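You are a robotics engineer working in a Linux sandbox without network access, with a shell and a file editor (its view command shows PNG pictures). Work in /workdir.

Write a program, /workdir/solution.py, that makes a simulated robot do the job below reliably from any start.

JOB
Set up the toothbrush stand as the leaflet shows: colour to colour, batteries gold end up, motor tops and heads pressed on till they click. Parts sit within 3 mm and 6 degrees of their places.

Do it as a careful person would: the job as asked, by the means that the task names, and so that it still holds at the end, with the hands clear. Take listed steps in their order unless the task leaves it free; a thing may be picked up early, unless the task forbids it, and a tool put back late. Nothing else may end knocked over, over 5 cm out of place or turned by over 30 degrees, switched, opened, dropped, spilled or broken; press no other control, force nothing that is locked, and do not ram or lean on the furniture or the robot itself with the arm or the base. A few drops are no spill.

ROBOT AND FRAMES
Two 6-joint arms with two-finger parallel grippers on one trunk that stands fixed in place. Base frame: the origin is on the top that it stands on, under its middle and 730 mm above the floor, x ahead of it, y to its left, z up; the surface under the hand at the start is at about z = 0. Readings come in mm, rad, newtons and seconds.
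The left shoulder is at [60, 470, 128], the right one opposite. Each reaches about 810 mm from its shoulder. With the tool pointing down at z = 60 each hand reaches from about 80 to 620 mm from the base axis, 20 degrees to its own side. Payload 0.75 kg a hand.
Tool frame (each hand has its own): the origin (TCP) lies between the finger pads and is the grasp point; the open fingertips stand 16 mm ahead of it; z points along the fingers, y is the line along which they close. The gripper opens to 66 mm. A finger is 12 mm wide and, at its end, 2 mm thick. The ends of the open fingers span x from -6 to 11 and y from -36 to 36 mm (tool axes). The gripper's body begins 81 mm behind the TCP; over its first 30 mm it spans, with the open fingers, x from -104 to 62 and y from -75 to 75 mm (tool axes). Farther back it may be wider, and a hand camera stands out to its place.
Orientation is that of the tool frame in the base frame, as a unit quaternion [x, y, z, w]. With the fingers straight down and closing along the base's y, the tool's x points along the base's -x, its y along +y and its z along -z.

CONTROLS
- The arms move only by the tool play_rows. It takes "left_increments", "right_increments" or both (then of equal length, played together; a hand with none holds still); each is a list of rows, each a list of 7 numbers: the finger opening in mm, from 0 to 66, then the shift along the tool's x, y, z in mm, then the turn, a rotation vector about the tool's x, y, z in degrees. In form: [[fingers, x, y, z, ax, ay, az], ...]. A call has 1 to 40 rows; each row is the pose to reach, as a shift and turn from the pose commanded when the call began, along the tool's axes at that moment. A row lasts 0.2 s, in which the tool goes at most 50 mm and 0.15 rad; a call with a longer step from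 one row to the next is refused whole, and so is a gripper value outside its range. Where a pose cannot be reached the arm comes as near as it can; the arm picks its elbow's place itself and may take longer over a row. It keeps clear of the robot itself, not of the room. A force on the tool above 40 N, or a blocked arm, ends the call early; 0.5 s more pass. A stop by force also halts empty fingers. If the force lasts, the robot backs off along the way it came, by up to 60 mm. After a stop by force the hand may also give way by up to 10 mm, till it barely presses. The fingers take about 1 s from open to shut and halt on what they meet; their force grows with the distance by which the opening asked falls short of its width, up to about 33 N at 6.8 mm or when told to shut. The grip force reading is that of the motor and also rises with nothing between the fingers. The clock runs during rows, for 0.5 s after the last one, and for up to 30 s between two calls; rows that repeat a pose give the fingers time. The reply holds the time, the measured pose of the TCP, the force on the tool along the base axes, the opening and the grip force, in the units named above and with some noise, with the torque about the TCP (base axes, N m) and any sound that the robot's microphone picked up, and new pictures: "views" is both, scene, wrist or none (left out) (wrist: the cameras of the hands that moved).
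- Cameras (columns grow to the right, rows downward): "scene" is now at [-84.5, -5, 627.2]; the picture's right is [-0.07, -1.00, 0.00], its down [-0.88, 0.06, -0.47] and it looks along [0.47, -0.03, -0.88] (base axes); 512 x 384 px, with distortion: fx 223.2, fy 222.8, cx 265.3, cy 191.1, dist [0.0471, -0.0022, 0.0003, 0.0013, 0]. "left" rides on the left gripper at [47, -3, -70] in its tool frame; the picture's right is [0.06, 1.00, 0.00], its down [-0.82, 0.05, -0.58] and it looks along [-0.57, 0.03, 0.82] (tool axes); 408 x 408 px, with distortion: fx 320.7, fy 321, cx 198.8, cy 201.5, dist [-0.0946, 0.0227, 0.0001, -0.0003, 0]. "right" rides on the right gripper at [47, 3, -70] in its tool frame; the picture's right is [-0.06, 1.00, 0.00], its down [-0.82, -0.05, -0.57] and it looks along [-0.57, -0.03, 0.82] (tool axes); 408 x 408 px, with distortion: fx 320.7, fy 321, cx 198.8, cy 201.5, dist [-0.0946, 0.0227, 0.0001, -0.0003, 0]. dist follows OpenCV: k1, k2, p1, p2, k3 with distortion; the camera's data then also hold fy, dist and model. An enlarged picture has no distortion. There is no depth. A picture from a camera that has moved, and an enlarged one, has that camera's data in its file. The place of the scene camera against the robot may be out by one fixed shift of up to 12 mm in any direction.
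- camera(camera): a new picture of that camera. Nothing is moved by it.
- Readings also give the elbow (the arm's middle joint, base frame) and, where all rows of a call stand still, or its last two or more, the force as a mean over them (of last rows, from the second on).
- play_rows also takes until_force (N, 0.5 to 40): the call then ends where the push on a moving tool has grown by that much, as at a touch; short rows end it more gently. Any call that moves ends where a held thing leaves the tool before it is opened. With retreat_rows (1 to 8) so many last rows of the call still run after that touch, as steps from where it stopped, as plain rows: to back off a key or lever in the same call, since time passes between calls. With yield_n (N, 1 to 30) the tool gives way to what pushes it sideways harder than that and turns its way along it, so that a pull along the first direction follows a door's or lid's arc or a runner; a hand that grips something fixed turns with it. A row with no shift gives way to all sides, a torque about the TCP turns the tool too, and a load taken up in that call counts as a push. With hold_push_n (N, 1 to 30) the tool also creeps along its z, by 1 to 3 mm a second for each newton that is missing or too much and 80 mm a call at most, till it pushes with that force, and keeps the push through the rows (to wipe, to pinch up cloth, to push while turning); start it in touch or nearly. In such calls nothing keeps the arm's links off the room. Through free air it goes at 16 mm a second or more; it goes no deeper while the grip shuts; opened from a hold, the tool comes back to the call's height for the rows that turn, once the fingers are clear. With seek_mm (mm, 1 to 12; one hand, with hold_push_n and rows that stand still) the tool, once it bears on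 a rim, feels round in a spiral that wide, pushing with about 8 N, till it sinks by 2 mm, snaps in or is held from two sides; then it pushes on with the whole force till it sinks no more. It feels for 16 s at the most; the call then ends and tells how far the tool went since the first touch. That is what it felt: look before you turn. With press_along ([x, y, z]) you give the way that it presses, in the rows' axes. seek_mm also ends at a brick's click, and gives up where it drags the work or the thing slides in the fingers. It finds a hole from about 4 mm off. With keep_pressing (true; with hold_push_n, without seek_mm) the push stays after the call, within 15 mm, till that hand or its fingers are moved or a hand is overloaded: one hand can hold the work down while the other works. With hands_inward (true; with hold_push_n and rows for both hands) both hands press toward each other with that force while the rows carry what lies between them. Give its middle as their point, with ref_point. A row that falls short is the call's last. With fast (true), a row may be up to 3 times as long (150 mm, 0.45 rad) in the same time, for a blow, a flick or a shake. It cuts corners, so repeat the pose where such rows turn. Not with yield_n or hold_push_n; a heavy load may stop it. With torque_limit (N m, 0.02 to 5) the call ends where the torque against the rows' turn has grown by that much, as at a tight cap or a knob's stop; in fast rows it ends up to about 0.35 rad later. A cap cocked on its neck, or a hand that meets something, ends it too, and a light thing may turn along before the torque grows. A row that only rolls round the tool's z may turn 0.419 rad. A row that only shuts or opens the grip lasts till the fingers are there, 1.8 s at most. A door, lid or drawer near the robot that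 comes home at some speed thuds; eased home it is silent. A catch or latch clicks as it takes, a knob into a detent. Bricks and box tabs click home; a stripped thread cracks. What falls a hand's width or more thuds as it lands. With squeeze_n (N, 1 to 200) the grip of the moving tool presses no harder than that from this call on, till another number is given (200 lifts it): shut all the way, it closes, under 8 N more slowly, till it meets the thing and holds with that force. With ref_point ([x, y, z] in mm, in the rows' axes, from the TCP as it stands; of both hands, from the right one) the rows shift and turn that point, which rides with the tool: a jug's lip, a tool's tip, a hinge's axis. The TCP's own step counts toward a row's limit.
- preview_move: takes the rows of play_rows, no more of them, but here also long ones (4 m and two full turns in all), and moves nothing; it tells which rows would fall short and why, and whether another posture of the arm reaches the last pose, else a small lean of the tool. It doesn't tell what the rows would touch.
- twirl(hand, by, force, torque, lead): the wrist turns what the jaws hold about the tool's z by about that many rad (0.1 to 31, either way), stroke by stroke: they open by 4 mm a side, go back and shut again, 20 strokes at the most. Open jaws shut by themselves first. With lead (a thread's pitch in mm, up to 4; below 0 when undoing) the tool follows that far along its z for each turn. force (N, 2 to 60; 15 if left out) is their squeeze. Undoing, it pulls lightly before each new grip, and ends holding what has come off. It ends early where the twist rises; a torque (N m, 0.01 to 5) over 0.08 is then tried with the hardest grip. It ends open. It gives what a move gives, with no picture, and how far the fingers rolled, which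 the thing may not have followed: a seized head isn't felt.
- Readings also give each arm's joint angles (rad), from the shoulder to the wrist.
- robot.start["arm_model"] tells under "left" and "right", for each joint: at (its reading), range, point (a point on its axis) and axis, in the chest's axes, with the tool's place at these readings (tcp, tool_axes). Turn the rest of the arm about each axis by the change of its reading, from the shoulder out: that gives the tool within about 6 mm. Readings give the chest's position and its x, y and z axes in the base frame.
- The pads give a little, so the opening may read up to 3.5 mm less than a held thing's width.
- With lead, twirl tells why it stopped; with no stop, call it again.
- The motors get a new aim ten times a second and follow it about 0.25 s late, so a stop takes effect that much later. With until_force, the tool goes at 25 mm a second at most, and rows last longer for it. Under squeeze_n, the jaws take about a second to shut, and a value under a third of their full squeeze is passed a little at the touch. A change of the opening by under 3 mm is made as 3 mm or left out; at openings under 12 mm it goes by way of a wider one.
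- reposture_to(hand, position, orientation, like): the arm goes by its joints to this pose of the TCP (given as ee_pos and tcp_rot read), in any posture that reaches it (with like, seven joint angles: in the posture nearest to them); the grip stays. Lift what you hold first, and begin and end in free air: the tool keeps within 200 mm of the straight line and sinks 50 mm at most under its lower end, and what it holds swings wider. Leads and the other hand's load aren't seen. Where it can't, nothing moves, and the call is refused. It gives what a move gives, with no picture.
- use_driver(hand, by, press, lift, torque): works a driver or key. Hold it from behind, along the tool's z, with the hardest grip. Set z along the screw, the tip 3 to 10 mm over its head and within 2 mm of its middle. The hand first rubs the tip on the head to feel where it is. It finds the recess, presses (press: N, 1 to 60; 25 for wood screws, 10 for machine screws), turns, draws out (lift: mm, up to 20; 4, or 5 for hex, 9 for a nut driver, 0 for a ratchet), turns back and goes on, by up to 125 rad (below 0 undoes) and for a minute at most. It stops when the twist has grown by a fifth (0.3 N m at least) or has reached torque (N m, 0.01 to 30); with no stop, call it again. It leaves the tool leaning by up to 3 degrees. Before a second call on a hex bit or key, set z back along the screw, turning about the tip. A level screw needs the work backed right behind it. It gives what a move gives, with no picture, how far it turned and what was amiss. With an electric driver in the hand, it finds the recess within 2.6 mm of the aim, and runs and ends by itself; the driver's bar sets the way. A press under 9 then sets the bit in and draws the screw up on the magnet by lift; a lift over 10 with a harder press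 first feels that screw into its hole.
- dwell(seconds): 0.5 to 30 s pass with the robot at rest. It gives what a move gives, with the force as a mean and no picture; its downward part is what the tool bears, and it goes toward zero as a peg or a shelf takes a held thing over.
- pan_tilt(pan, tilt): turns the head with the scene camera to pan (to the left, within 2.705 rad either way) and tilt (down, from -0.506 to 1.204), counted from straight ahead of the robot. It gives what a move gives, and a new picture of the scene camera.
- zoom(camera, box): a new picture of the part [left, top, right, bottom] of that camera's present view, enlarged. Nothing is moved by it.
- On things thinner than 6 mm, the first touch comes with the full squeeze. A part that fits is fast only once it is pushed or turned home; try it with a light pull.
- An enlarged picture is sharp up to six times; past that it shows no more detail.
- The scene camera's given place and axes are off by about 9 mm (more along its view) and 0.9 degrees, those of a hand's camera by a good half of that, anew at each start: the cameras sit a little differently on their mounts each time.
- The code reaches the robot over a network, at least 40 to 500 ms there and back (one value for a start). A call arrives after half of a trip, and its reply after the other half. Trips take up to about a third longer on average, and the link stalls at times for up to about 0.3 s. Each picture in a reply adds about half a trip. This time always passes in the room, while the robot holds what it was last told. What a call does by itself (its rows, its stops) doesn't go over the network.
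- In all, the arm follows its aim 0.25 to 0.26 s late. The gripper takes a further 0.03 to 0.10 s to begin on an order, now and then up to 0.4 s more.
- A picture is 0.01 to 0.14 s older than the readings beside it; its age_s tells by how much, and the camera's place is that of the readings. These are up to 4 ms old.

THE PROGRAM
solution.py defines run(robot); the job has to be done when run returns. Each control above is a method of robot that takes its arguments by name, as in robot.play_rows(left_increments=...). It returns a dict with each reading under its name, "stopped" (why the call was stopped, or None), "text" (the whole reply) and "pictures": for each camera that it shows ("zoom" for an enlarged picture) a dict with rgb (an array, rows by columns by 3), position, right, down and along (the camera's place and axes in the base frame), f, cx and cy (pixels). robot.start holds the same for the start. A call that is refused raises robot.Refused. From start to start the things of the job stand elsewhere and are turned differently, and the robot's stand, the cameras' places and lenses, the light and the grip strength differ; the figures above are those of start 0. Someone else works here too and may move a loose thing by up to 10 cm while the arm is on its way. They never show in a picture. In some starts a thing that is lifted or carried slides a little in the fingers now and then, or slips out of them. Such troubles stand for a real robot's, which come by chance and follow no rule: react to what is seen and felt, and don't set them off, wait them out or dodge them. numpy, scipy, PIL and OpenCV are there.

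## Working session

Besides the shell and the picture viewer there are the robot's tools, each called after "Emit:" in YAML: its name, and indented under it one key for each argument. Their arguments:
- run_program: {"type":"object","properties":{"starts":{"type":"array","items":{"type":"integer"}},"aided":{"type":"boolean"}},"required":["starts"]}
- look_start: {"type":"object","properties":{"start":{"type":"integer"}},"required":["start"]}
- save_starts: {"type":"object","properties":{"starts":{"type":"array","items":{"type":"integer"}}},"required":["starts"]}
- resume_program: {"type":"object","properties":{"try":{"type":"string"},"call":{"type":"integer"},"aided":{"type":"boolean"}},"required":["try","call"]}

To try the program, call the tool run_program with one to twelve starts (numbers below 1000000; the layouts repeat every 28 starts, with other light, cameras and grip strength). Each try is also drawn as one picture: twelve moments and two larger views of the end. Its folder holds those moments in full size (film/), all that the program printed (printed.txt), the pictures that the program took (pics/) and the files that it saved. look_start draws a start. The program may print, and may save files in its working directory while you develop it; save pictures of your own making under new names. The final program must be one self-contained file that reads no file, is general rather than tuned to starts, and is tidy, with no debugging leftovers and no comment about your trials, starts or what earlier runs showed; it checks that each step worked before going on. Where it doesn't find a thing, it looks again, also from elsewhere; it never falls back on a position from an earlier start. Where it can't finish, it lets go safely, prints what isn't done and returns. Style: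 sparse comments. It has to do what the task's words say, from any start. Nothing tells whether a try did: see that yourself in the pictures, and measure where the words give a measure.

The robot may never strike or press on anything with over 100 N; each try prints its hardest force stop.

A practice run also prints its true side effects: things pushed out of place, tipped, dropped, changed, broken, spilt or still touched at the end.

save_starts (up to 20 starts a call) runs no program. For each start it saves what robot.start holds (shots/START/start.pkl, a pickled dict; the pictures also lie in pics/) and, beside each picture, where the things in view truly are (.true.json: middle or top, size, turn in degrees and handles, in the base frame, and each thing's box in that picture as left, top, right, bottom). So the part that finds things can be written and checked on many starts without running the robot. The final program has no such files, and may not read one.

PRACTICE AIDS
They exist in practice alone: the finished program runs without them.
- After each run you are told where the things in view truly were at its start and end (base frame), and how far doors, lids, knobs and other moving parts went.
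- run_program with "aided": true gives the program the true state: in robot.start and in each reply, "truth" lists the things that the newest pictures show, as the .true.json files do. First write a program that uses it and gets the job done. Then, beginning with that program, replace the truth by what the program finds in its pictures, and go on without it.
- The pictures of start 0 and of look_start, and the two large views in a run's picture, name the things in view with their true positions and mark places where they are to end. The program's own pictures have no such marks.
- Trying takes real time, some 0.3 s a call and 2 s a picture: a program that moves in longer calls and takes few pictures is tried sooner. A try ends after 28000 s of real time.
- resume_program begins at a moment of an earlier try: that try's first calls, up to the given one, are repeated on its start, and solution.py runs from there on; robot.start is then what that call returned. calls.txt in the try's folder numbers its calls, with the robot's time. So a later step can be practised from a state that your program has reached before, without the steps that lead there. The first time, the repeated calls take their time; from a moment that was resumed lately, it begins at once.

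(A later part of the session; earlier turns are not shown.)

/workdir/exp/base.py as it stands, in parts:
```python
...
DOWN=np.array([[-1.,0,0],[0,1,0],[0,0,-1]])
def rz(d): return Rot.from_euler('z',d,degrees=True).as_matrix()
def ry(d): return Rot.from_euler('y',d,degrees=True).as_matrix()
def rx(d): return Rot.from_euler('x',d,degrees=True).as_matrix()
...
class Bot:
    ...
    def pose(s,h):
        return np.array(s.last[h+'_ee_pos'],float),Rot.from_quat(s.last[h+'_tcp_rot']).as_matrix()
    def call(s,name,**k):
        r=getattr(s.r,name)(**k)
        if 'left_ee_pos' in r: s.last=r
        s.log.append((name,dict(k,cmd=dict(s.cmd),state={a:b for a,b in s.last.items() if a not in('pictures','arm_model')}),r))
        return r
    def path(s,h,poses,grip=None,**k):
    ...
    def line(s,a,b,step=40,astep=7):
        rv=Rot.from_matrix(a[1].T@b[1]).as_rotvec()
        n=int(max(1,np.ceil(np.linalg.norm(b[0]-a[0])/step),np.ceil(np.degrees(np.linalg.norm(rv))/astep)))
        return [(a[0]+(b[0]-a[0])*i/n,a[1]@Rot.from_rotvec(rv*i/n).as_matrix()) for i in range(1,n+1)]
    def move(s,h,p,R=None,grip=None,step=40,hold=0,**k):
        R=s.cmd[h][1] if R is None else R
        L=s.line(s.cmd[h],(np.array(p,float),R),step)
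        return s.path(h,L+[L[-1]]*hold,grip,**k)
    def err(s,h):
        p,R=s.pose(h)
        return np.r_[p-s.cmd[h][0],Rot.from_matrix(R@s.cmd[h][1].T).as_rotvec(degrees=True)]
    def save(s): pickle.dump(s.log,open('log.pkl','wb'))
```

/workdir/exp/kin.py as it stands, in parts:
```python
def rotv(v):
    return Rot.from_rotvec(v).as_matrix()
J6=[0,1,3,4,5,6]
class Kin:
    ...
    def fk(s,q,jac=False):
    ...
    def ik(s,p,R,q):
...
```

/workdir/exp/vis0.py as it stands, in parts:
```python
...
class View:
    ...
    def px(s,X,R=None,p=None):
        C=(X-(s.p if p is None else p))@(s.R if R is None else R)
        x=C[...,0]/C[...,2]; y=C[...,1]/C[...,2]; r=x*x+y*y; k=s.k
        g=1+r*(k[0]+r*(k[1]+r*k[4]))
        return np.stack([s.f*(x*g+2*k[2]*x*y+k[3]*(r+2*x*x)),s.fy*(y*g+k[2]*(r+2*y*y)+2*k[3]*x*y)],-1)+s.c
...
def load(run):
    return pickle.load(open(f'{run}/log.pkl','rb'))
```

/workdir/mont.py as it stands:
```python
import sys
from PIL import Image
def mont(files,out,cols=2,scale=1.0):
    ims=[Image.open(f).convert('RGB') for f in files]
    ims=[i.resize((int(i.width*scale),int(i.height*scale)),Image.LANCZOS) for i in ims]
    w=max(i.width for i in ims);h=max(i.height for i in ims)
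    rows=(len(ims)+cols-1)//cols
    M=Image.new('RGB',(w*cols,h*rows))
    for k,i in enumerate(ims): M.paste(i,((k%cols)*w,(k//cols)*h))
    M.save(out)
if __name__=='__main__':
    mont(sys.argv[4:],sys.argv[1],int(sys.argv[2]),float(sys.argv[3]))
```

View /tmp/a.png

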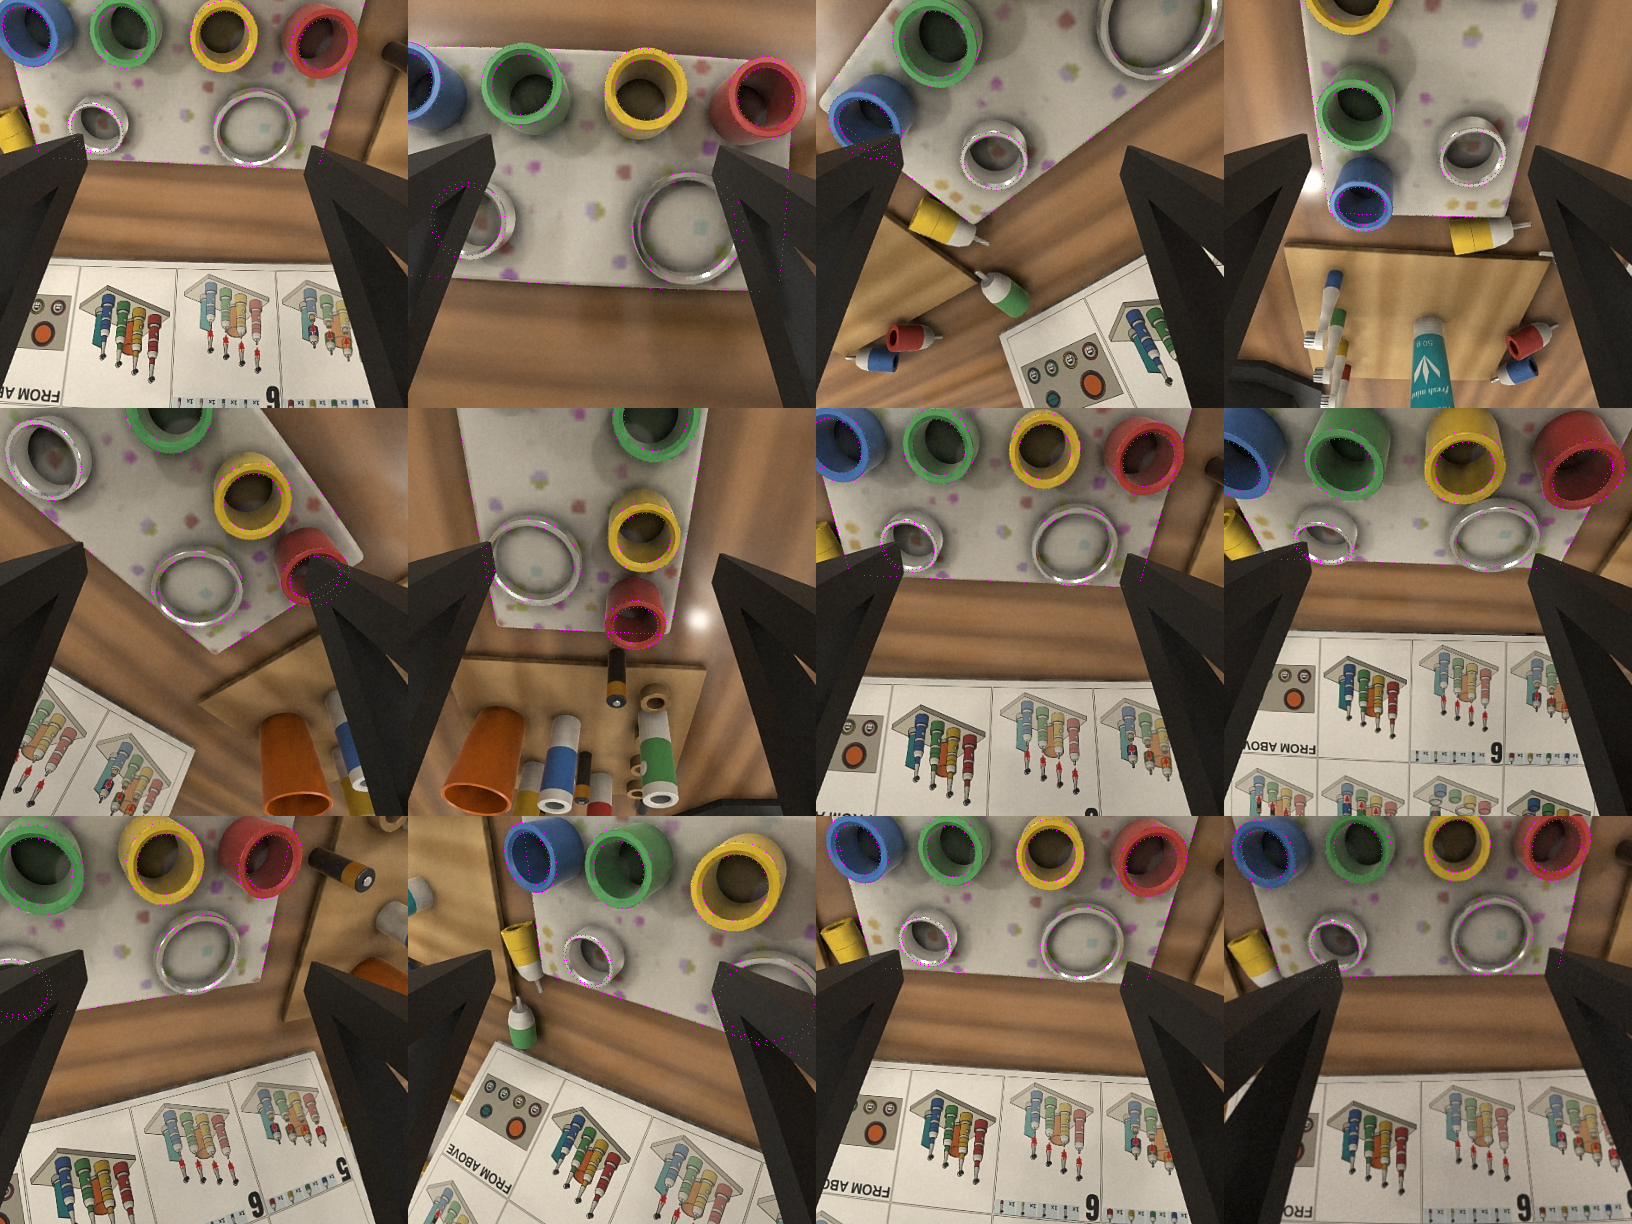

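```bash
cd /workdir; cat > /tmp/an.py <<'EOF'
exec(open('exp/base.py').read());exec(open('exp/kin.py').read());exec(open('exp/vis0.py').read())
L=load('runs/005_start0');V=pickle.load(open('/tmp/V.pkl','rb'))
for h in('left','right'):
    K=Kin(L[0][2],h);U=[v for v in V if getattr(v,'h','')==h]
    print([ (v.tR.T@(v.p0-v.tp)).round(1).tolist() for v in U[:4]])
    def res(x,mode,show=False):
        out=[]
        for v in U:
            p0,R0=K.fk(v.q);p,R=K.fk(v.q+np.radians(x[:6]))
            D=R@R0.T; tp=v.tp+p-p0; tR=D@v.tR
            B=rotv(np.radians(x[12:15])); tp=B@(tp-[277,-19,40])+[277,-19,40]+x[15:18]; tR=B@tR
            cp=tp+tR@(v.tR.T@(v.p0-v.tp)+x[6:9]); cR=tR@rotv(np.radians(x[9:12]))@v.tR.T@v.R0
            E=v.R@cR.T
            e=np.r_[Rot.from_matrix(E).as_rotvec(degrees=True),v.p-cp+(E-np.eye(3))@(np.array([277,-19,40])-cp)]
            if show: print(e)
            out.append(e/[.2,.2,.2,.5,.5,.5])
        sd=np.r_[[mode[0]]*6,[3]*3,[.4]*3,[mode[1]]*3,[5]*3]
        return np.r_[np.concatenate(out),x/sd]
    for mode in((3,0.01),(0.01,3),(3,3)):
        r=least_squares(res,np.zeros(18),args=(mode,));print(h,mode,r.x,r.cost)
    res(r.x,mode,True)
EOF
python3 /tmp/an.py
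```

```text
[[46.7, -2.8, -70.9], [47.5, -2.6, -71.3], [47.0, -2.6, -70.9], [47.4, -2.8, -71.4]]
left (3, 0.01) [ 1.49 -0.38  0.09 -0.85 -2.14 -0.66 -1.    1.06  1.08  0.13 -0.35 -0.   -0.    0.   -0.    4.78  4.76 -3.16] 20.85090047490592
left (0.01, 3) [ 0.   -0.   -0.01 -0.01 -0.01 -0.   -0.97  1.23 -0.69  0.24 -0.57  0.57 -1.8  -1.39 -1.59 -0.85 -8.77 -1.26] 184.67565950039724
left (3, 3) [ 1.03 -0.78  0.23 -1.34 -2.17 -0.8  -0.41  0.77  1.22  0.05 -0.51  0.    0.    0.8  -0.32 -1.31  2.35 -6.32] 9.490642493252055
[ 0.03 -0.07 -0.01 -0.21  0.12 -0.16]
[-0.02 -0.25 -0.04 -0.1   0.5  -0.16]
[-0.07 -0.05  0.    0.1   0.   -0.12]
[ 0.08  0.15 -0.01  0.18  0.06  0.12]
[-0.02 -0.13 -0.08  0.01  0.19 -0.24]
[-0.11  0.17  0.06  0.11  0.18  0.23]
[ 0.05 -0.07  0.01  0.16 -0.08 -0.05]
[ 0.01  0.24  0.06  0.11  0.12 -0.09]
[-0.14 -0.01 -0.07 -0.23 -0.67  0.44]
[ 0.16  0.05  0.06 -0.03 -0.22  0.19]
[ 0.05 -0.03  0.01 -0.11 -0.17 -0.23]
[[46.2, 2.5, -70.2], [46.6, 2.5, -71.1], [46.9, 1.6, -70.3], [47.3, 1.6, -70.2]]
right (3, 0.01) [-0.21  0.39 -0.36 -2.16  0.36 -0.8   2.21 -5.82 -5.05  0.21 -0.31  0.07 -0.   -0.   -0.   -6.63  5.82 -2.43] 11.212301359267519
right (0.01, 3) [-0.    0.   -0.   -0.01 -0.   -0.    1.18 -6.71 -3.22  0.09 -0.17 -0.5  -1.31 -1.93  0.03  3.8   0.59 -1.17] 116.54282914535484
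right (3, 3) [ 0.61  0.18 -0.36 -1.94  0.31 -0.91  1.92 -5.95 -4.81  0.17 -0.24  0.07 -0.38 -0.2  -0.93  0.44  1.73 -3.88] 7.40185162361819
[ 0.02 -0.03 -0.03  0.22 -0.09  0.16]
[-0.03 -0.08  0.02  0.22  0.28 -0.01]
[ 0.09  0.   -0.03 -0.02  0.14 -0.02]
[-0.05  0.06  0.01 -0.   -0.08  0.38]
[-0.08 -0.04  0.09 -0.06  0.09 -0.16]
[ 0.06  0.02  0.05 -0.1   0.06 -0.02]
[ 0.01 -0.01 -0.01  0.14  0.13  0.04]
[-0.04  0.09 -0.06 -0.05  0.09 -0.11]
[-0.09  0.02 -0.04 -0.15 -0.32 -0.14]
[ 0.12  0.02  0.02 -0.34 -0.36 -0.06]
[-0.01 -0.06 -0.02  0.16  0.08 -0.11]
```

```bash
cd /workdir; cat > exp/e2.py <<'EOF'
def run(robot):
    b=Bot(robot)
    K={h:Kin(robot.start,h) for h in('left','right')}
    def rep(h,p,R):
        r=b.call('reposture_to',hand=h,position=[float(v) for v in p],orientation=Rot.from_matrix(R).as_quat().tolist()); b.cmd[h]=(np.array(p,float),R); return r
    r=rep('right',[250,-470,260],DOWN); print(r['text'][-700:],b.err('right'))
    h='left'
    for p,R in (([260,20,150],DOWN),([260,250,200],DOWN),([260,20,150],rx(-50)@rz(-90)@DOWN)):
        r=rep(h,p,R); print(b.err(h))
        q0=K[h].ik(*b.cmd[h],np.array(r[h+'_joint angles'])[J6])
        for a in list(np.arange(.25,2.1,.25))+list(np.arange(1.75,-2.1,-.25))+list(np.arange(-1.75,.1,.25)):
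            q=q0+np.radians(a)*np.array([1,1,-1,1,1,1])
            r=b.path(h,[K[h].fk(q)])
        for i in range(3): b.call('dwell',seconds=2)
        for a in (4,-4,4,0):
            q=q0+np.radians(a)*np.array([1,1,-1,1,1,1])
            r=b.move(h,*K[h].fk(q),step=15)
            b.call('dwell',seconds=0.5);b.call('dwell',seconds=1)
    rep(h,[260,20,200],DOWN)
    for g in (66,50,40,26,14,6,0,66):
        r=b.move(h,[260,20,200],DOWN,grip=g,hold=5,views='wrist'); print(g,r['left_gripper_width'],r['left_grasp_force'])
    print(b.call('preview_move',left_increments=[[66,0,-100,0,0,0,0],[66,0,-200,0,0,0,0],[66,0,-400,0,0,0,0]]))
    b.save()
EOF
cat exp/base.py exp/kin.py exp/e2.py > solution.py
```

```text
(no output)
```

Emit:
run_program:
  starts: [0]

```text
start 0: the program ran to its end; ended at 228 s after 155 calls; force stops 0; side effects: none; picture: runs/006_start0/film.png
truly, at the start (base frame, mm): red brush handle middle [258.0, 306.0, 47.0], turned 178.0 degrees; black brush battery middle [202.0, 382.0, 7.0], turned -1.0 degrees; yellow brush handle middle [331.0, 290.0, 47.0], turned -147.0 degrees; black brush battery middle [275.0, 260.0, 33.0], turned -32.0 degrees; green brush handle middle [213.0, 186.0, 47.0], turned 67.0 degrees; black brush battery middle [325.0, 330.0, 33.0], turned 66.0 degrees; blue brush handle middle [292.0, 205.0, 47.0], turned -122.0 degrees; black brush battery middle [249.0, 123.0, 25.0], turned 148.0 degrees; orange rinse beaker middle [355.0, 210.0, 46.0], turned -90.0 degrees; teal toothpaste tube middle [291.0, -271.0, 63.0], turned 25.0 degrees; red motor top middle [404.0, -286.0, 13.0], turned -48.0 degrees; red brush head middle [199.0, -362.0, 41.0], turned -93.0 degrees; yellow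 motor top middle [330.0, -143.0, 13.0], turned 106.0 degrees; yellow brush head middle [201.0, -308.0, 41.0], turned -93.0 degrees; green motor top middle [402.0, -168.0, 13.0], turned 104.0 degrees; green brush head middle [204.0, -254.0, 41.0], turned -93.0 degrees
truly, at the end (base frame, mm): red brush handle middle [258.0, 306.0, 47.0], turned 178.0 degrees; black brush battery middle [202.0, 382.0, 7.0], turned -1.0 degrees; yellow brush handle middle [331.0, 290.0, 47.0], turned -147.0 degrees; black brush battery middle [275.0, 260.0, 33.0], turned -32.0 degrees; green brush handle middle [213.0, 186.0, 47.0], turned 67.0 degrees; black brush battery middle [325.0, 330.0, 33.0], turned 66.0 degrees; blue brush handle middle [292.0, 205.0, 47.0], turned -122.0 degrees; black brush battery middle [249.0, 123.0, 25.0], turned 148.0 degrees; orange rinse beaker middle [355.0, 210.0, 46.0], turned -90.0 degrees; teal toothpaste tube middle [291.0, -271.0, 63.0], turned 25.0 degrees; red motor top middle [404.0, -286.0, 13.0], turned -48.0 degrees; red brush head middle [199.0, -362.0, 41.0], turned -93.0 degrees; yellow motor top middle [330.0, -143.0, 13.0], turned 106.0 degrees; yellow brush head middle [201.0, -308.0, 41.0], turned -93.0 degrees; green motor top middle [402.0, -168.0, 13.0], turned 104.0 degrees; green brush head middle [204.0, -254.0, 41.0], turned -93.0 degrees

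left_tcp_rot: [0.002, 1.0, 0.006, -0.008]
left_contact_force: [0.2, -0.2, -0.3]
left_moment: [0.1, 0.08, 0.04]
left_gripper_width: 66.0
left_grasp_force: 0.2
left_joint angles: [0.71, 0.133, 0.0, 1.447, 0.002, 1.583, 0.707]
left_elbow: [135.2, 405.0, 417.1]
right_ee_pos: [251.6, -469.3, 257.5]
right_tcp_rot: [-0.001, 1.0, 0.0, -0.003]
right_contact_force: [4.7, 2.5, 3.8]
right_moment: [-0.02, -0.14, -0.11]
right_gripper_width: 66.0
right_grasp_force: 0.0
right_joint angles: [0.005, -0.543, 0.0, 1.974, 0.0, 1.717, 0.002]
right_elbow: [-44.0, -470.1, 416.1]
chest position: [0.1, -0.0, 127.8]
chest axes: [[1.0, -0.0001, 0.0], [0.0001, 1.0, 0.0], [0.0, 0.0, 1.0]]
head pan, tilt: [-0.066, 1.086] [ 1.6   0.7  -2.5   0.    0.34  0.11]
[-3.4   3.9  -9.4   1.26  0.69 -0.8 ]
[-0.4  -2.   -5.7   0.8   1.15  0.23]
[ 1.3   1.8  -4.1   0.64  0.65  0.24]
66 66.0 0.0
50 49.9 0.1
40 40.0 0.0
26 26.0 0.0
14 14.1 0.1
6 5.9 0.0
0 0.0 25.6
66 66.0 0.1
{'stopped': None, 'text': 'left hand would fall short: row 1, 2, 3 (row 1: the arm is stretched; short by 47.0 mm and 0.0 rad; no clear posture reaches the last pose from here)', 'left hand would fall short': 'row 1, 2, 3 (row 1: the arm is stretched; short by 47.0 mm and 0.0 rad; no clear posture reaches the last pose from here)', 'pictures': {}}
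```

```bash
cd /workdir; cat > exp/plot.py <<'EOF'
import cv2,numpy as np
COL=[(200,0,0),(0,150,0),(0,0,220),(200,0,200),(0,160,200),(150,150,0),(0,0,0)]
def plot(series,title='',w=400,h=260):
    im=np.full((h,w,3),255,np.uint8)
    xs=np.concatenate([s[0] for s in series]);ys=np.concatenate([s[1] for s in series])
    x0,x1,y0,y1=xs.min(),xs.max()+1e-9,ys.min(),ys.max()+1e-9
    f=lambda x,y:np.c_[45+(np.array(x)-x0)/(x1-x0)*(w-55),h-20-(np.array(y)-y0)/(y1-y0)*(h-40)].astype(np.int32)
    for v in np.linspace(y0,y1,5):
        p=f([x0,x1],[v,v]);cv2.line(im,tuple(p[0]),tuple(p[1]),(225,225,225));cv2.putText(im,'%.2f'%v,(0,p[0][1]+4),0,.38,(0,0,0))
    for v in np.linspace(x0,x1,5):
        p=f([v,v],[y0,y1]);cv2.line(im,tuple(p[0]),tuple(p[1]),(225,225,225));cv2.putText(im,'%.1f'%v,(p[0][0]-14,h-5),0,.38,(0,0,0))
    for i,s in enumerate(series):
        p=f(s[0],s[1])
        if len(s)<3: cv2.polylines(im,[p],False,COL[i%7],1,cv2.LINE_AA)
        for q in p: cv2.circle(im,tuple(q),2,COL[i%7],-1)
    cv2.putText(im,title,(50,14),0,.45,(0,0,0));return im
def grid(ims,cols,out='/tmp/a.png',rgb=False):
    h=max(i.shape[0] for i in ims);w=max(i.shape[1] for i in ims)
    ims=[cv2.copyMakeBorder(i,0,h-i.shape[0],0,w-i.shape[1],0) for i in ims]
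    ims=ims+[ims[0]*0]*(-len(ims)%cols)
    M=np.vstack([np.hstack(ims[i:i+cols]) for i in range(0,len(ims),cols)])
    cv2.imwrite(out,M[...,::-1] if rgb else M)
EOF
cat > /tmp/an.py <<'EOF'
for f in 'base kin vis0 plot'.split(): exec(open(f'exp/{f}.py').read())
L=load('runs/006_start0');h='left';K=Kin(L[0][2],h)
segs=[]
for n,k,r in L[2:]:
    if n=='reposture_to': segs.append([]);continue
    if n in('play_rows','dwell'):
        q=np.array(r[h+'_joint angles'])[J6];qc=K.ik(*k['cmd'][h],q)
        segs[-1].append((n,np.degrees(qc),np.degrees(q),r['t']))
ims=[]
for j in range(6):
    ims.append(plot([([a[1][j]-s[-1][1][j] for a in s],[a[2][j]-a[1][j] for a in s]) for s in segs[:3]],f'joint {j}: q-qc vs qc'))
grid(ims,3)
for a in segs[0][31:]: print(a[0],a[3],a[2]-a[1])
EOF
python3 /tmp/an.py; P=runs/006_start0/pics; python3 mont.py /tmp/b.png 4 1 $(ls $P/*_left.png | tail -8)
```

```text
play_rows 39.6 [-0.04  0.56  0.9  -0.44 -0.25 -0.26]
dwell 42.5 [-0.04  0.56  0.9  -0.44 -0.25 -0.26]
dwell 45.3 [-0.04  0.56  0.9  -0.44 -0.25 -0.26]
dwell 48.2 [-0.04  0.56  0.9  -0.44 -0.25 -0.2 ]
play_rows 49.9 [-0.26  0.51  1.01 -0.03  0.05 -0.59]
dwell 51.3 [-0.26  0.51  0.89 -0.03  0.05 -0.47]
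dwell 53.2 [-0.26  0.51  0.78 -0.03  0.05 -0.47]
play_rows 55.5 [ 0.18  1.92 -0.    0.18  0.26  0.54]
dwell 56.9 [0.18 1.92 0.11 0.18 0.14 0.54]
dwell 58.8 [0.06 1.86 0.11 0.18 0.14 0.54]
play_rows 61.1 [-0.03  0.34  1.29 -0.26 -0.23 -0.47]
dwell 62.5 [-0.03  0.45  1.18 -0.14 -0.35 -0.3 ]
dwell 64.4 [-0.03  0.45  1.18 -0.14 -0.35 -0.3 ]
play_rows 66.1 [0.07 1.93 0.1  0.25 0.16 0.32]
dwell 67.5 [0.07 1.93 0.22 0.25 0.04 0.32]
dwell 69.4 [0.07 1.82 0.27 0.25 0.04 0.32]
```

View /tmp/a.png

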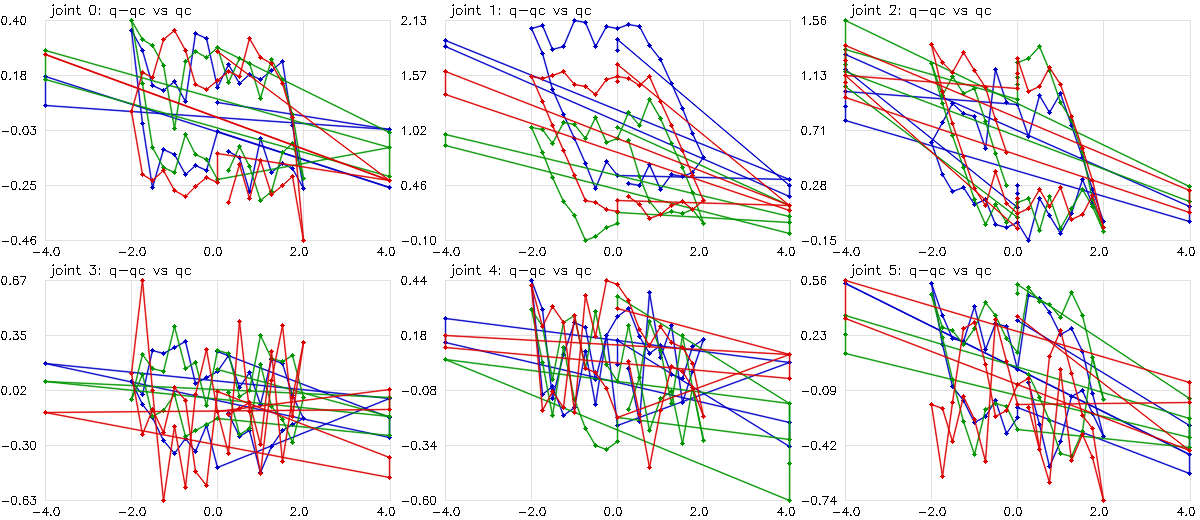

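View /tmp/b.png

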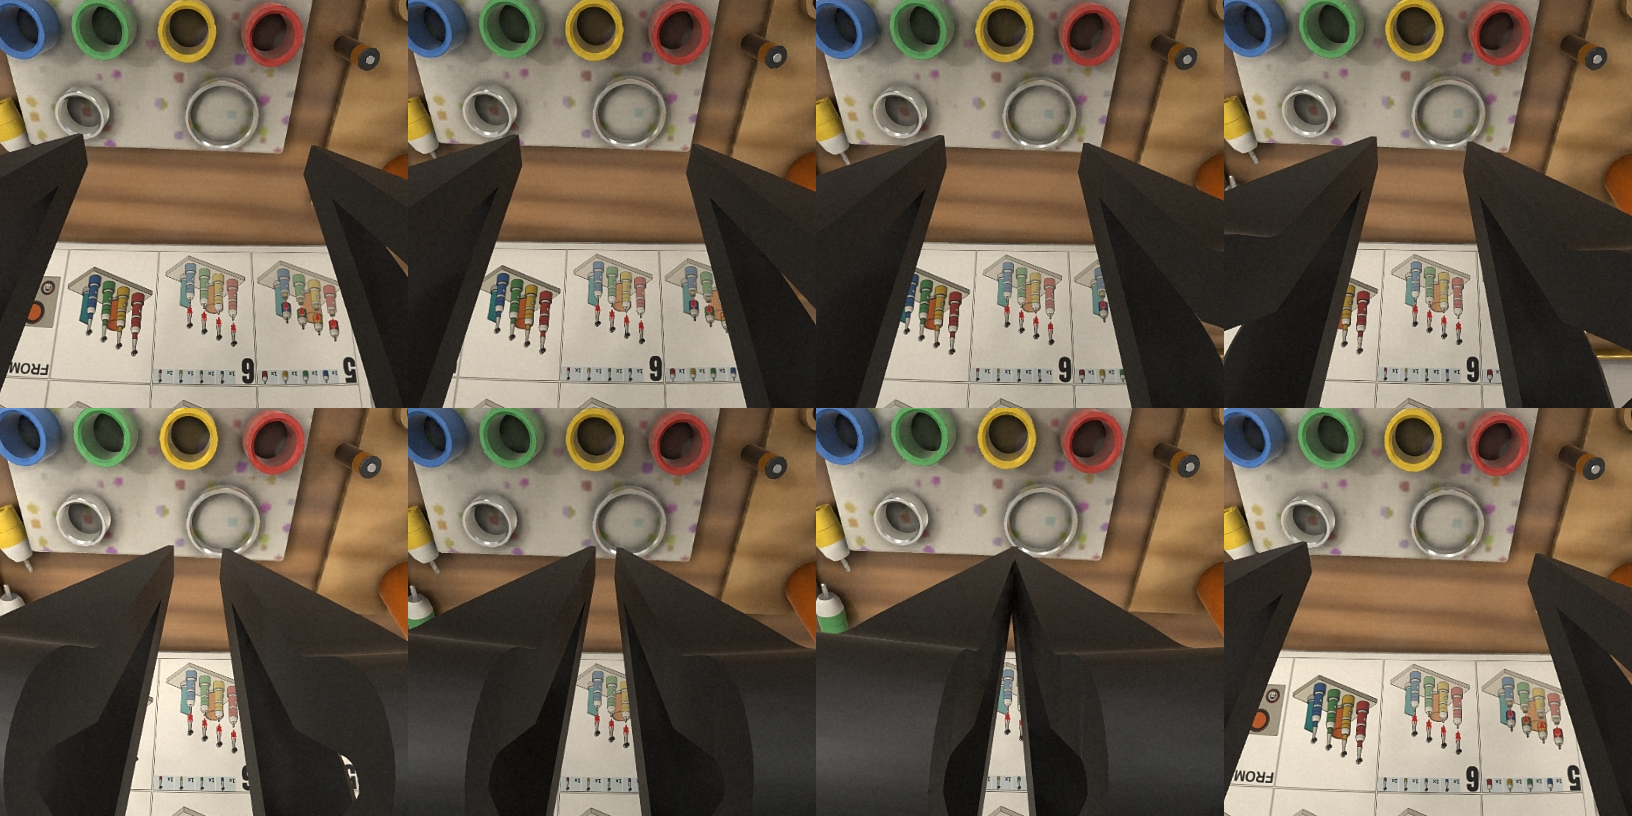

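```bash
cd /workdir; cat > /tmp/an.py <<'EOF'
for f in 'base kin vis0 plot'.split(): exec(open(f'exp/{f}.py').read())
L=load('runs/006_start0');h='left';K=Kin(L[0][2],h)
for n,k,r in L[-10:-1]+L[34:46]:
    q=np.array(r[h+'_joint angles'])[J6];tp=np.array(r[h+'_ee_pos']);tR=Rot.from_quat(r[h+'_tcp_rot']).as_matrix()
    pic=r['pictures'].get(h)
    print(n[:5],r['t'],tp,q.tolist(),K.fk(q)[0]-tp,r[h+'_contact_force'],(pic['position'],tR.T@(pic['position']-tp),pic['age_s']) if pic else '', r['right_ee_pos'])
EOF
python3 /tmp/an.py
```

```text
repos 206.4 [260.7  22.9 190.1] [1.147, 0.501, 0.977, 0.005, 1.688, 1.143] [ 0.16 -0.04  0.41] [-4.7, 13.8, -4.8]  [249.0, -470.2, 256.6]
play_ 208.5 [260.7  22.7 190.3] [1.147, 0.503, 0.977, 0.005, 1.688, 1.143] [ 0.21  0.04 -0.77] [-5.2, 13.3, -4.9] (array([214.8,  18.8, 261.9]), array([ 46.89,  -2.66, -71.02]), 0.02) [249.0, -470.2, 256.6]
play_ 211.0 [261.1  22.8 191.1] [1.148, 0.504, 0.97, 0.0, 1.693, 1.143] [ 0.37 -0.09  0.02] [-4.8, 13.2, -5.2] (array([214.7,  18.3, 262.5]), array([ 46.96,  -2.98, -71.12]), 0.045) [249.0, -470.2, 256.6]
play_ 213.5 [260.4  21.8 191.1] [1.148, 0.504, 0.97, 0.003, 1.691, 1.143] [0.7  0.3  0.01] [-1.4, 2.6, -0.1] (array([214.4,  17.9, 262.5]), array([ 46.83,  -2.76, -70.91]), 0.036) [249.0, -470.2, 256.6]
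play_ 216.0 [260.9  21.3 190.9] [1.15, 0.504, 0.97, 0.002, 1.688, 1.148] [-0.27 -0.07  0.2 ] [0.4, -0.8, 1.1] (array([214.8,  17.1, 262. ]), array([ 46.81,  -2.92, -70.7 ]), 0.028) [249.0, -470.2, 256.6]
play_ 218.5 [260.6  21.8 190.9] [1.15, 0.506, 0.969, 0.002, 1.691, 1.148] [-0.1  -0.29 -0.48] [-2.5, 8.4, -3.0] (array([214.4,  17.3, 262. ]), array([ 46.91,  -3.08, -70.71]), 0.029) [249.0, -470.2, 256.6]
play_ 221.2 [260.3  22.1 190.4] [1.15, 0.506, 0.967, 0.002, 1.696, 1.148] [-0.07  0.01  0.63] [-5.7, 12.5, -3.9] (array([214.3,  17.8, 262. ]), array([ 46.86,  -2.44, -71.13]), 0.03) [249.0, -470.2, 256.6]
play_ 223.7 [260.9  20.8 190.4] [1.15, 0.508, 0.969, 0.0, 1.688, 1.148] [ 0.26  0.21 -0.98] [0.9, -0.4, 0.1] (array([214.8,  17. , 261.7]), array([ 46.67,  -2.38, -70.99]), 0.022) [249.0, -470.2, 256.6]
play_ 226.8 [260.1  21.3 190.6] [1.15, 0.508, 0.967, 0.003, 1.693, 1.148] [ 0.25  0.07 -0.56] [-1.4, 2.0, -0.2] (array([213.9,  17.1, 262.1]), array([ 47.19,  -2.73, -70.92]), 0.044) [249.0, -470.2, 256.6]
play_ 39.6 [261.   23.  141.6] [1.152, 0.496, 1.152, -0.007, 1.515, 1.147] [-0.27 -0.02 -1.06] [-0.8, 3.3, 1.8]  [249.3, -470.0, 256.4]
dwell 42.5 [260.8  22.8 141.4] [1.152, 0.496, 1.152, -0.007, 1.515, 1.147] [-0.07  0.18 -0.86] [-0.9, 2.4, 1.3]  [249.3, -469.9, 256.3]
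dwell 45.3 [260.7  22.7 141.2] [1.152, 0.496, 1.152, -0.007, 1.515, 1.147] [ 0.03  0.28 -0.66] [0.1, 2.3, -0.1]  [249.3, -469.9, 256.3]
dwell 48.2 [260.8  22.8 140.8] [1.152, 0.496, 1.152, -0.007, 1.515, 1.148] [-0.07  0.18 -0.26] [-0.3, 2.4, 0.6]  [249.3, -469.9, 256.3]
play_ 49.9 [216.8   4.7 128. ] [1.218, 0.565, 1.084, 0.07, 1.59, 1.211] [-0.18  0.1  -0.4 ] [-4.5, 13.7, -3.0]  [249.2, -470.0, 256.4]
dwell 51.3 [216.6   4.5 128.1] [1.218, 0.565, 1.082, 0.07, 1.59, 1.213] [ 0.18 -0.11  0.06] [-4.4, 12.4, -3.6]  [249.2, -470.0, 256.4]
dwell 53.2 [216.6   4.3 128.2] [1.218, 0.565, 1.08, 0.07, 1.59, 1.213] [ 0.33 -0.33  0.52] [-3.4, 11.8, -1.3]  [249.2, -470.0, 256.4]
play_ 55.5 [300.3  43.4 146.9] [1.086, 0.45, 1.206, -0.066, 1.454, 1.091] [-0.47 -0.22  0.46] [6.8, -12.9, 1.4]  [249.2, -470.0, 256.4]
dwell 56.9 [300.3  43.5 147. ] [1.086, 0.45, 1.208, -0.066, 1.452, 1.091] [-0.5  -0.27 -0.24] [5.0, -10.7, 0.9]  [249.2, -470.0, 256.4]
dwell 58.8 [300.4  43.7 147.2] [1.084, 0.449, 1.208, -0.066, 1.452, 1.091] [0.25 0.03 0.05] [4.1, -10.1, 1.6]  [249.2, -470.0, 256.4]
play_ 61.1 [215.    4.7 127.5] [1.222, 0.562, 1.089, 0.066, 1.585, 1.213] [ 0.47 -0.13  0.02] [-5.4, 13.1, -3.5]  [249.2, -470.0, 256.4]
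dwell 62.5 [215.1   4.1 127.7] [1.222, 0.564, 1.087, 0.068, 1.583, 1.216] [ 0.28 -0.46 -0.61] [-3.1, 7.3, -0.2]  [249.2, -470.0, 256.4]
```

```bash
cd /workdir; cat > exp/e3.py <<'EOF'
def run(robot):
    b=Bot(robot)
    def rep(h,p,R):
        r=b.call('reposture_to',hand=h,position=[float(v) for v in p],orientation=Rot.from_matrix(R).as_quat().tolist()); b.cmd[h]=(np.array(p,float),R); return r
    def shot(h,p,R,targets):
        b.move(h,p,R,hold=2)
        v=View(b.call('camera',camera=h)['pictures'][h])
        for X,s in targets:
            u=v.px(np.array(X,float)); s=s*v.f/np.linalg.norm(v.p-X)/2
            u=np.clip(u,s,407-s)
            b.call('zoom',camera=h,box=[float(a) for a in (u[0]-s,u[1]-s,u[0]+s,u[1]+s)])
    rep('left',[250,300,220],DOWN); rep('right',[250,-250,220],DOWN)
    h='right'
    shot(h,[380,-160,110],DOWN,[([402,-168,13],90)])
    shot(h,[330,-150,130],ry(25)@DOWN,[([330,-143,13],90)])
    b.move(h,[330,-150,190],DOWN);b.move(h,[200,-150,190],rz(-90)@DOWN)
    shot(h,[200,-150,70],rx(-25)@rz(-90)@DOWN,[([207,-200,41],100),([207,-200,65],40),([291,-271,63],150)])
    b.move(h,[200,-150,190],rz(-90)@DOWN);b.move(h,[150,-254,190],DOWN)
    shot(h,[150,-254,70],ry(-25)@DOWN,[([204,-254,41],100),([204,-254,65],40),([291,-271,63],150)])
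    b.move(h,[150,-254,200],DOWN)
    shot(h,[250,-270,180],DOWN,[([291,-271,90],90)])
    b.move(h,[250,-470,250],DOWN)
    h='left'
    b.move(h,[140,186,200],DOWN)
    shot(h,[140,186,80],ry(-25)@DOWN,[([213,186,47],120),([249,123,25],80)])
    b.move(h,[140,186,200],DOWN)
    shot(h,[200,186,140],ry(15)@DOWN,[([213,186,86],50),([292,205,60],110)])
    b.move(h,[300,70,180],rz(70)@DOWN)
    shot(h,[320,100,90],rz(70)@ry(-15)@DOWN,[([355,210,46],130)])
    b.move(h,[300,70,180],rz(70)@DOWN)
    shot(h,[280,40,90],ry(35)@DOWN,[([243,62,40],60),([243,8,40],60),([305,35,20],80)])
    shot(h,[300,-40,110],ry(20)@DOWN,[([305,-73,25],60)])
    b.move(h,[250,200,220],DOWN)
    # fingers seen by the other hand's camera and by the scene camera
    for R in (DOWN,rz(90)@DOWN,ry(-60)@DOWN,ry(-60)@rz(90)@DOWN,ry(-60)@rz(180-1)@DOWN):
        b.move(h,[260,100,260],R,hold=2,grip=40)
        v=View(b.call('camera',camera='scene')['pictures']['scene'])
        u=v.px(b.pose(h)[0]-R[:,2]*60)
        b.call('zoom',camera='scene',box=[float(a) for a in (u[0]-80,u[1]-60,u[0]+80,u[1]+60)])
    b.save()
EOF
cat exp/base.py exp/kin.py exp/vis0.py exp/e3.py > solution.py
```

```text
(no output)
```

Emit:
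run_program:
  starts: [0]

```text
start 0: the program ran to its end; ended at 88 s after 66 calls; force stops 0; side effects: none; picture: runs/007_start0/film.png
truly, at the start (base frame, mm): red brush handle middle [258.0, 306.0, 47.0], turned 178.0 degrees; black brush battery middle [202.0, 382.0, 7.0], turned -1.0 degrees; yellow brush handle middle [331.0, 290.0, 47.0], turned -147.0 degrees; black brush battery middle [275.0, 260.0, 33.0], turned -32.0 degrees; green brush handle middle [213.0, 186.0, 47.0], turned 67.0 degrees; black brush battery middle [325.0, 330.0, 33.0], turned 66.0 degrees; blue brush handle middle [292.0, 205.0, 47.0], turned -122.0 degrees; black brush battery middle [249.0, 123.0, 25.0], turned 148.0 degrees; orange rinse beaker middle [355.0, 210.0, 46.0], turned -90.0 degrees; teal toothpaste tube middle [291.0, -271.0, 63.0], turned 25.0 degrees; red motor top middle [404.0, -286.0, 13.0], turned -48.0 degrees; red brush head middle [199.0, -362.0, 41.0], turned -93.0 degrees; yellow motor top middle [330.0, -143.0, 13.0], turned 106.0 degrees; yellow brush head middle [201.0, -308.0, 41.0], turned -93.0 degrees; green motor top middle [402.0, -168.0, 13.0], turned 104.0 degrees; green brush head middle [204.0, -254.0, 41.0], turned -93.0 degrees
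truly, at the end (base frame, mm): black brush battery middle [202.0, 382.0, 7.0], turned -1.0 degrees; green brush handle middle [213.0, 186.0, 47.0], turned 67.0 degrees; black brush battery middle [249.0, 123.0, 25.0], turned 148.0 degrees; teal toothpaste tube middle [291.0, -271.0, 63.0], turned 25.0 degrees; red motor top middle [404.0, -286.0, 13.0], turned -48.0 degrees; red brush head middle [199.0, -362.0, 41.0], turned -93.0 degrees; yellow motor top middle [330.0, -143.0, 13.0], turned 106.0 degrees; yellow brush head middle [201.0, -308.0, 41.0], turned -93.0 degrees; green motor top middle [402.0, -168.0, 13.0], turned 104.0 degrees; green brush head middle [204.0, -254.0, 41.0], turned -93.0 degrees; blue motor top middle [398.0, -371.0, 13.0], turned -46.0 degrees; blue brush head middle [207.0, -200.0, 41.0], turned -93.0 degrees; family toothbrush stand middle [275.0, -20.0, 22.0], turned -90.0 degrees; brush handle board middle [285.0, 240.0, 10.0], turned -90.0 degrees; brush head board middle [274.0, -285.0, 11.0], turned -93.0 degrees; toothbrush leaflet middle [556.0, -18.0, 133.0], turned -88.0 degrees
```

```bash
cd /workdir; P=runs/007_start0/pics; ls $P/*_zoom.png | wc -l; python3 mont.py /tmp/a.png 5 1 $(ls $P/*_zoom.png | head -18); python3 mont.py /tmp/b.png 3 1 $(ls $P/*_zoom.png | tail -5)
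```

```text
23
```

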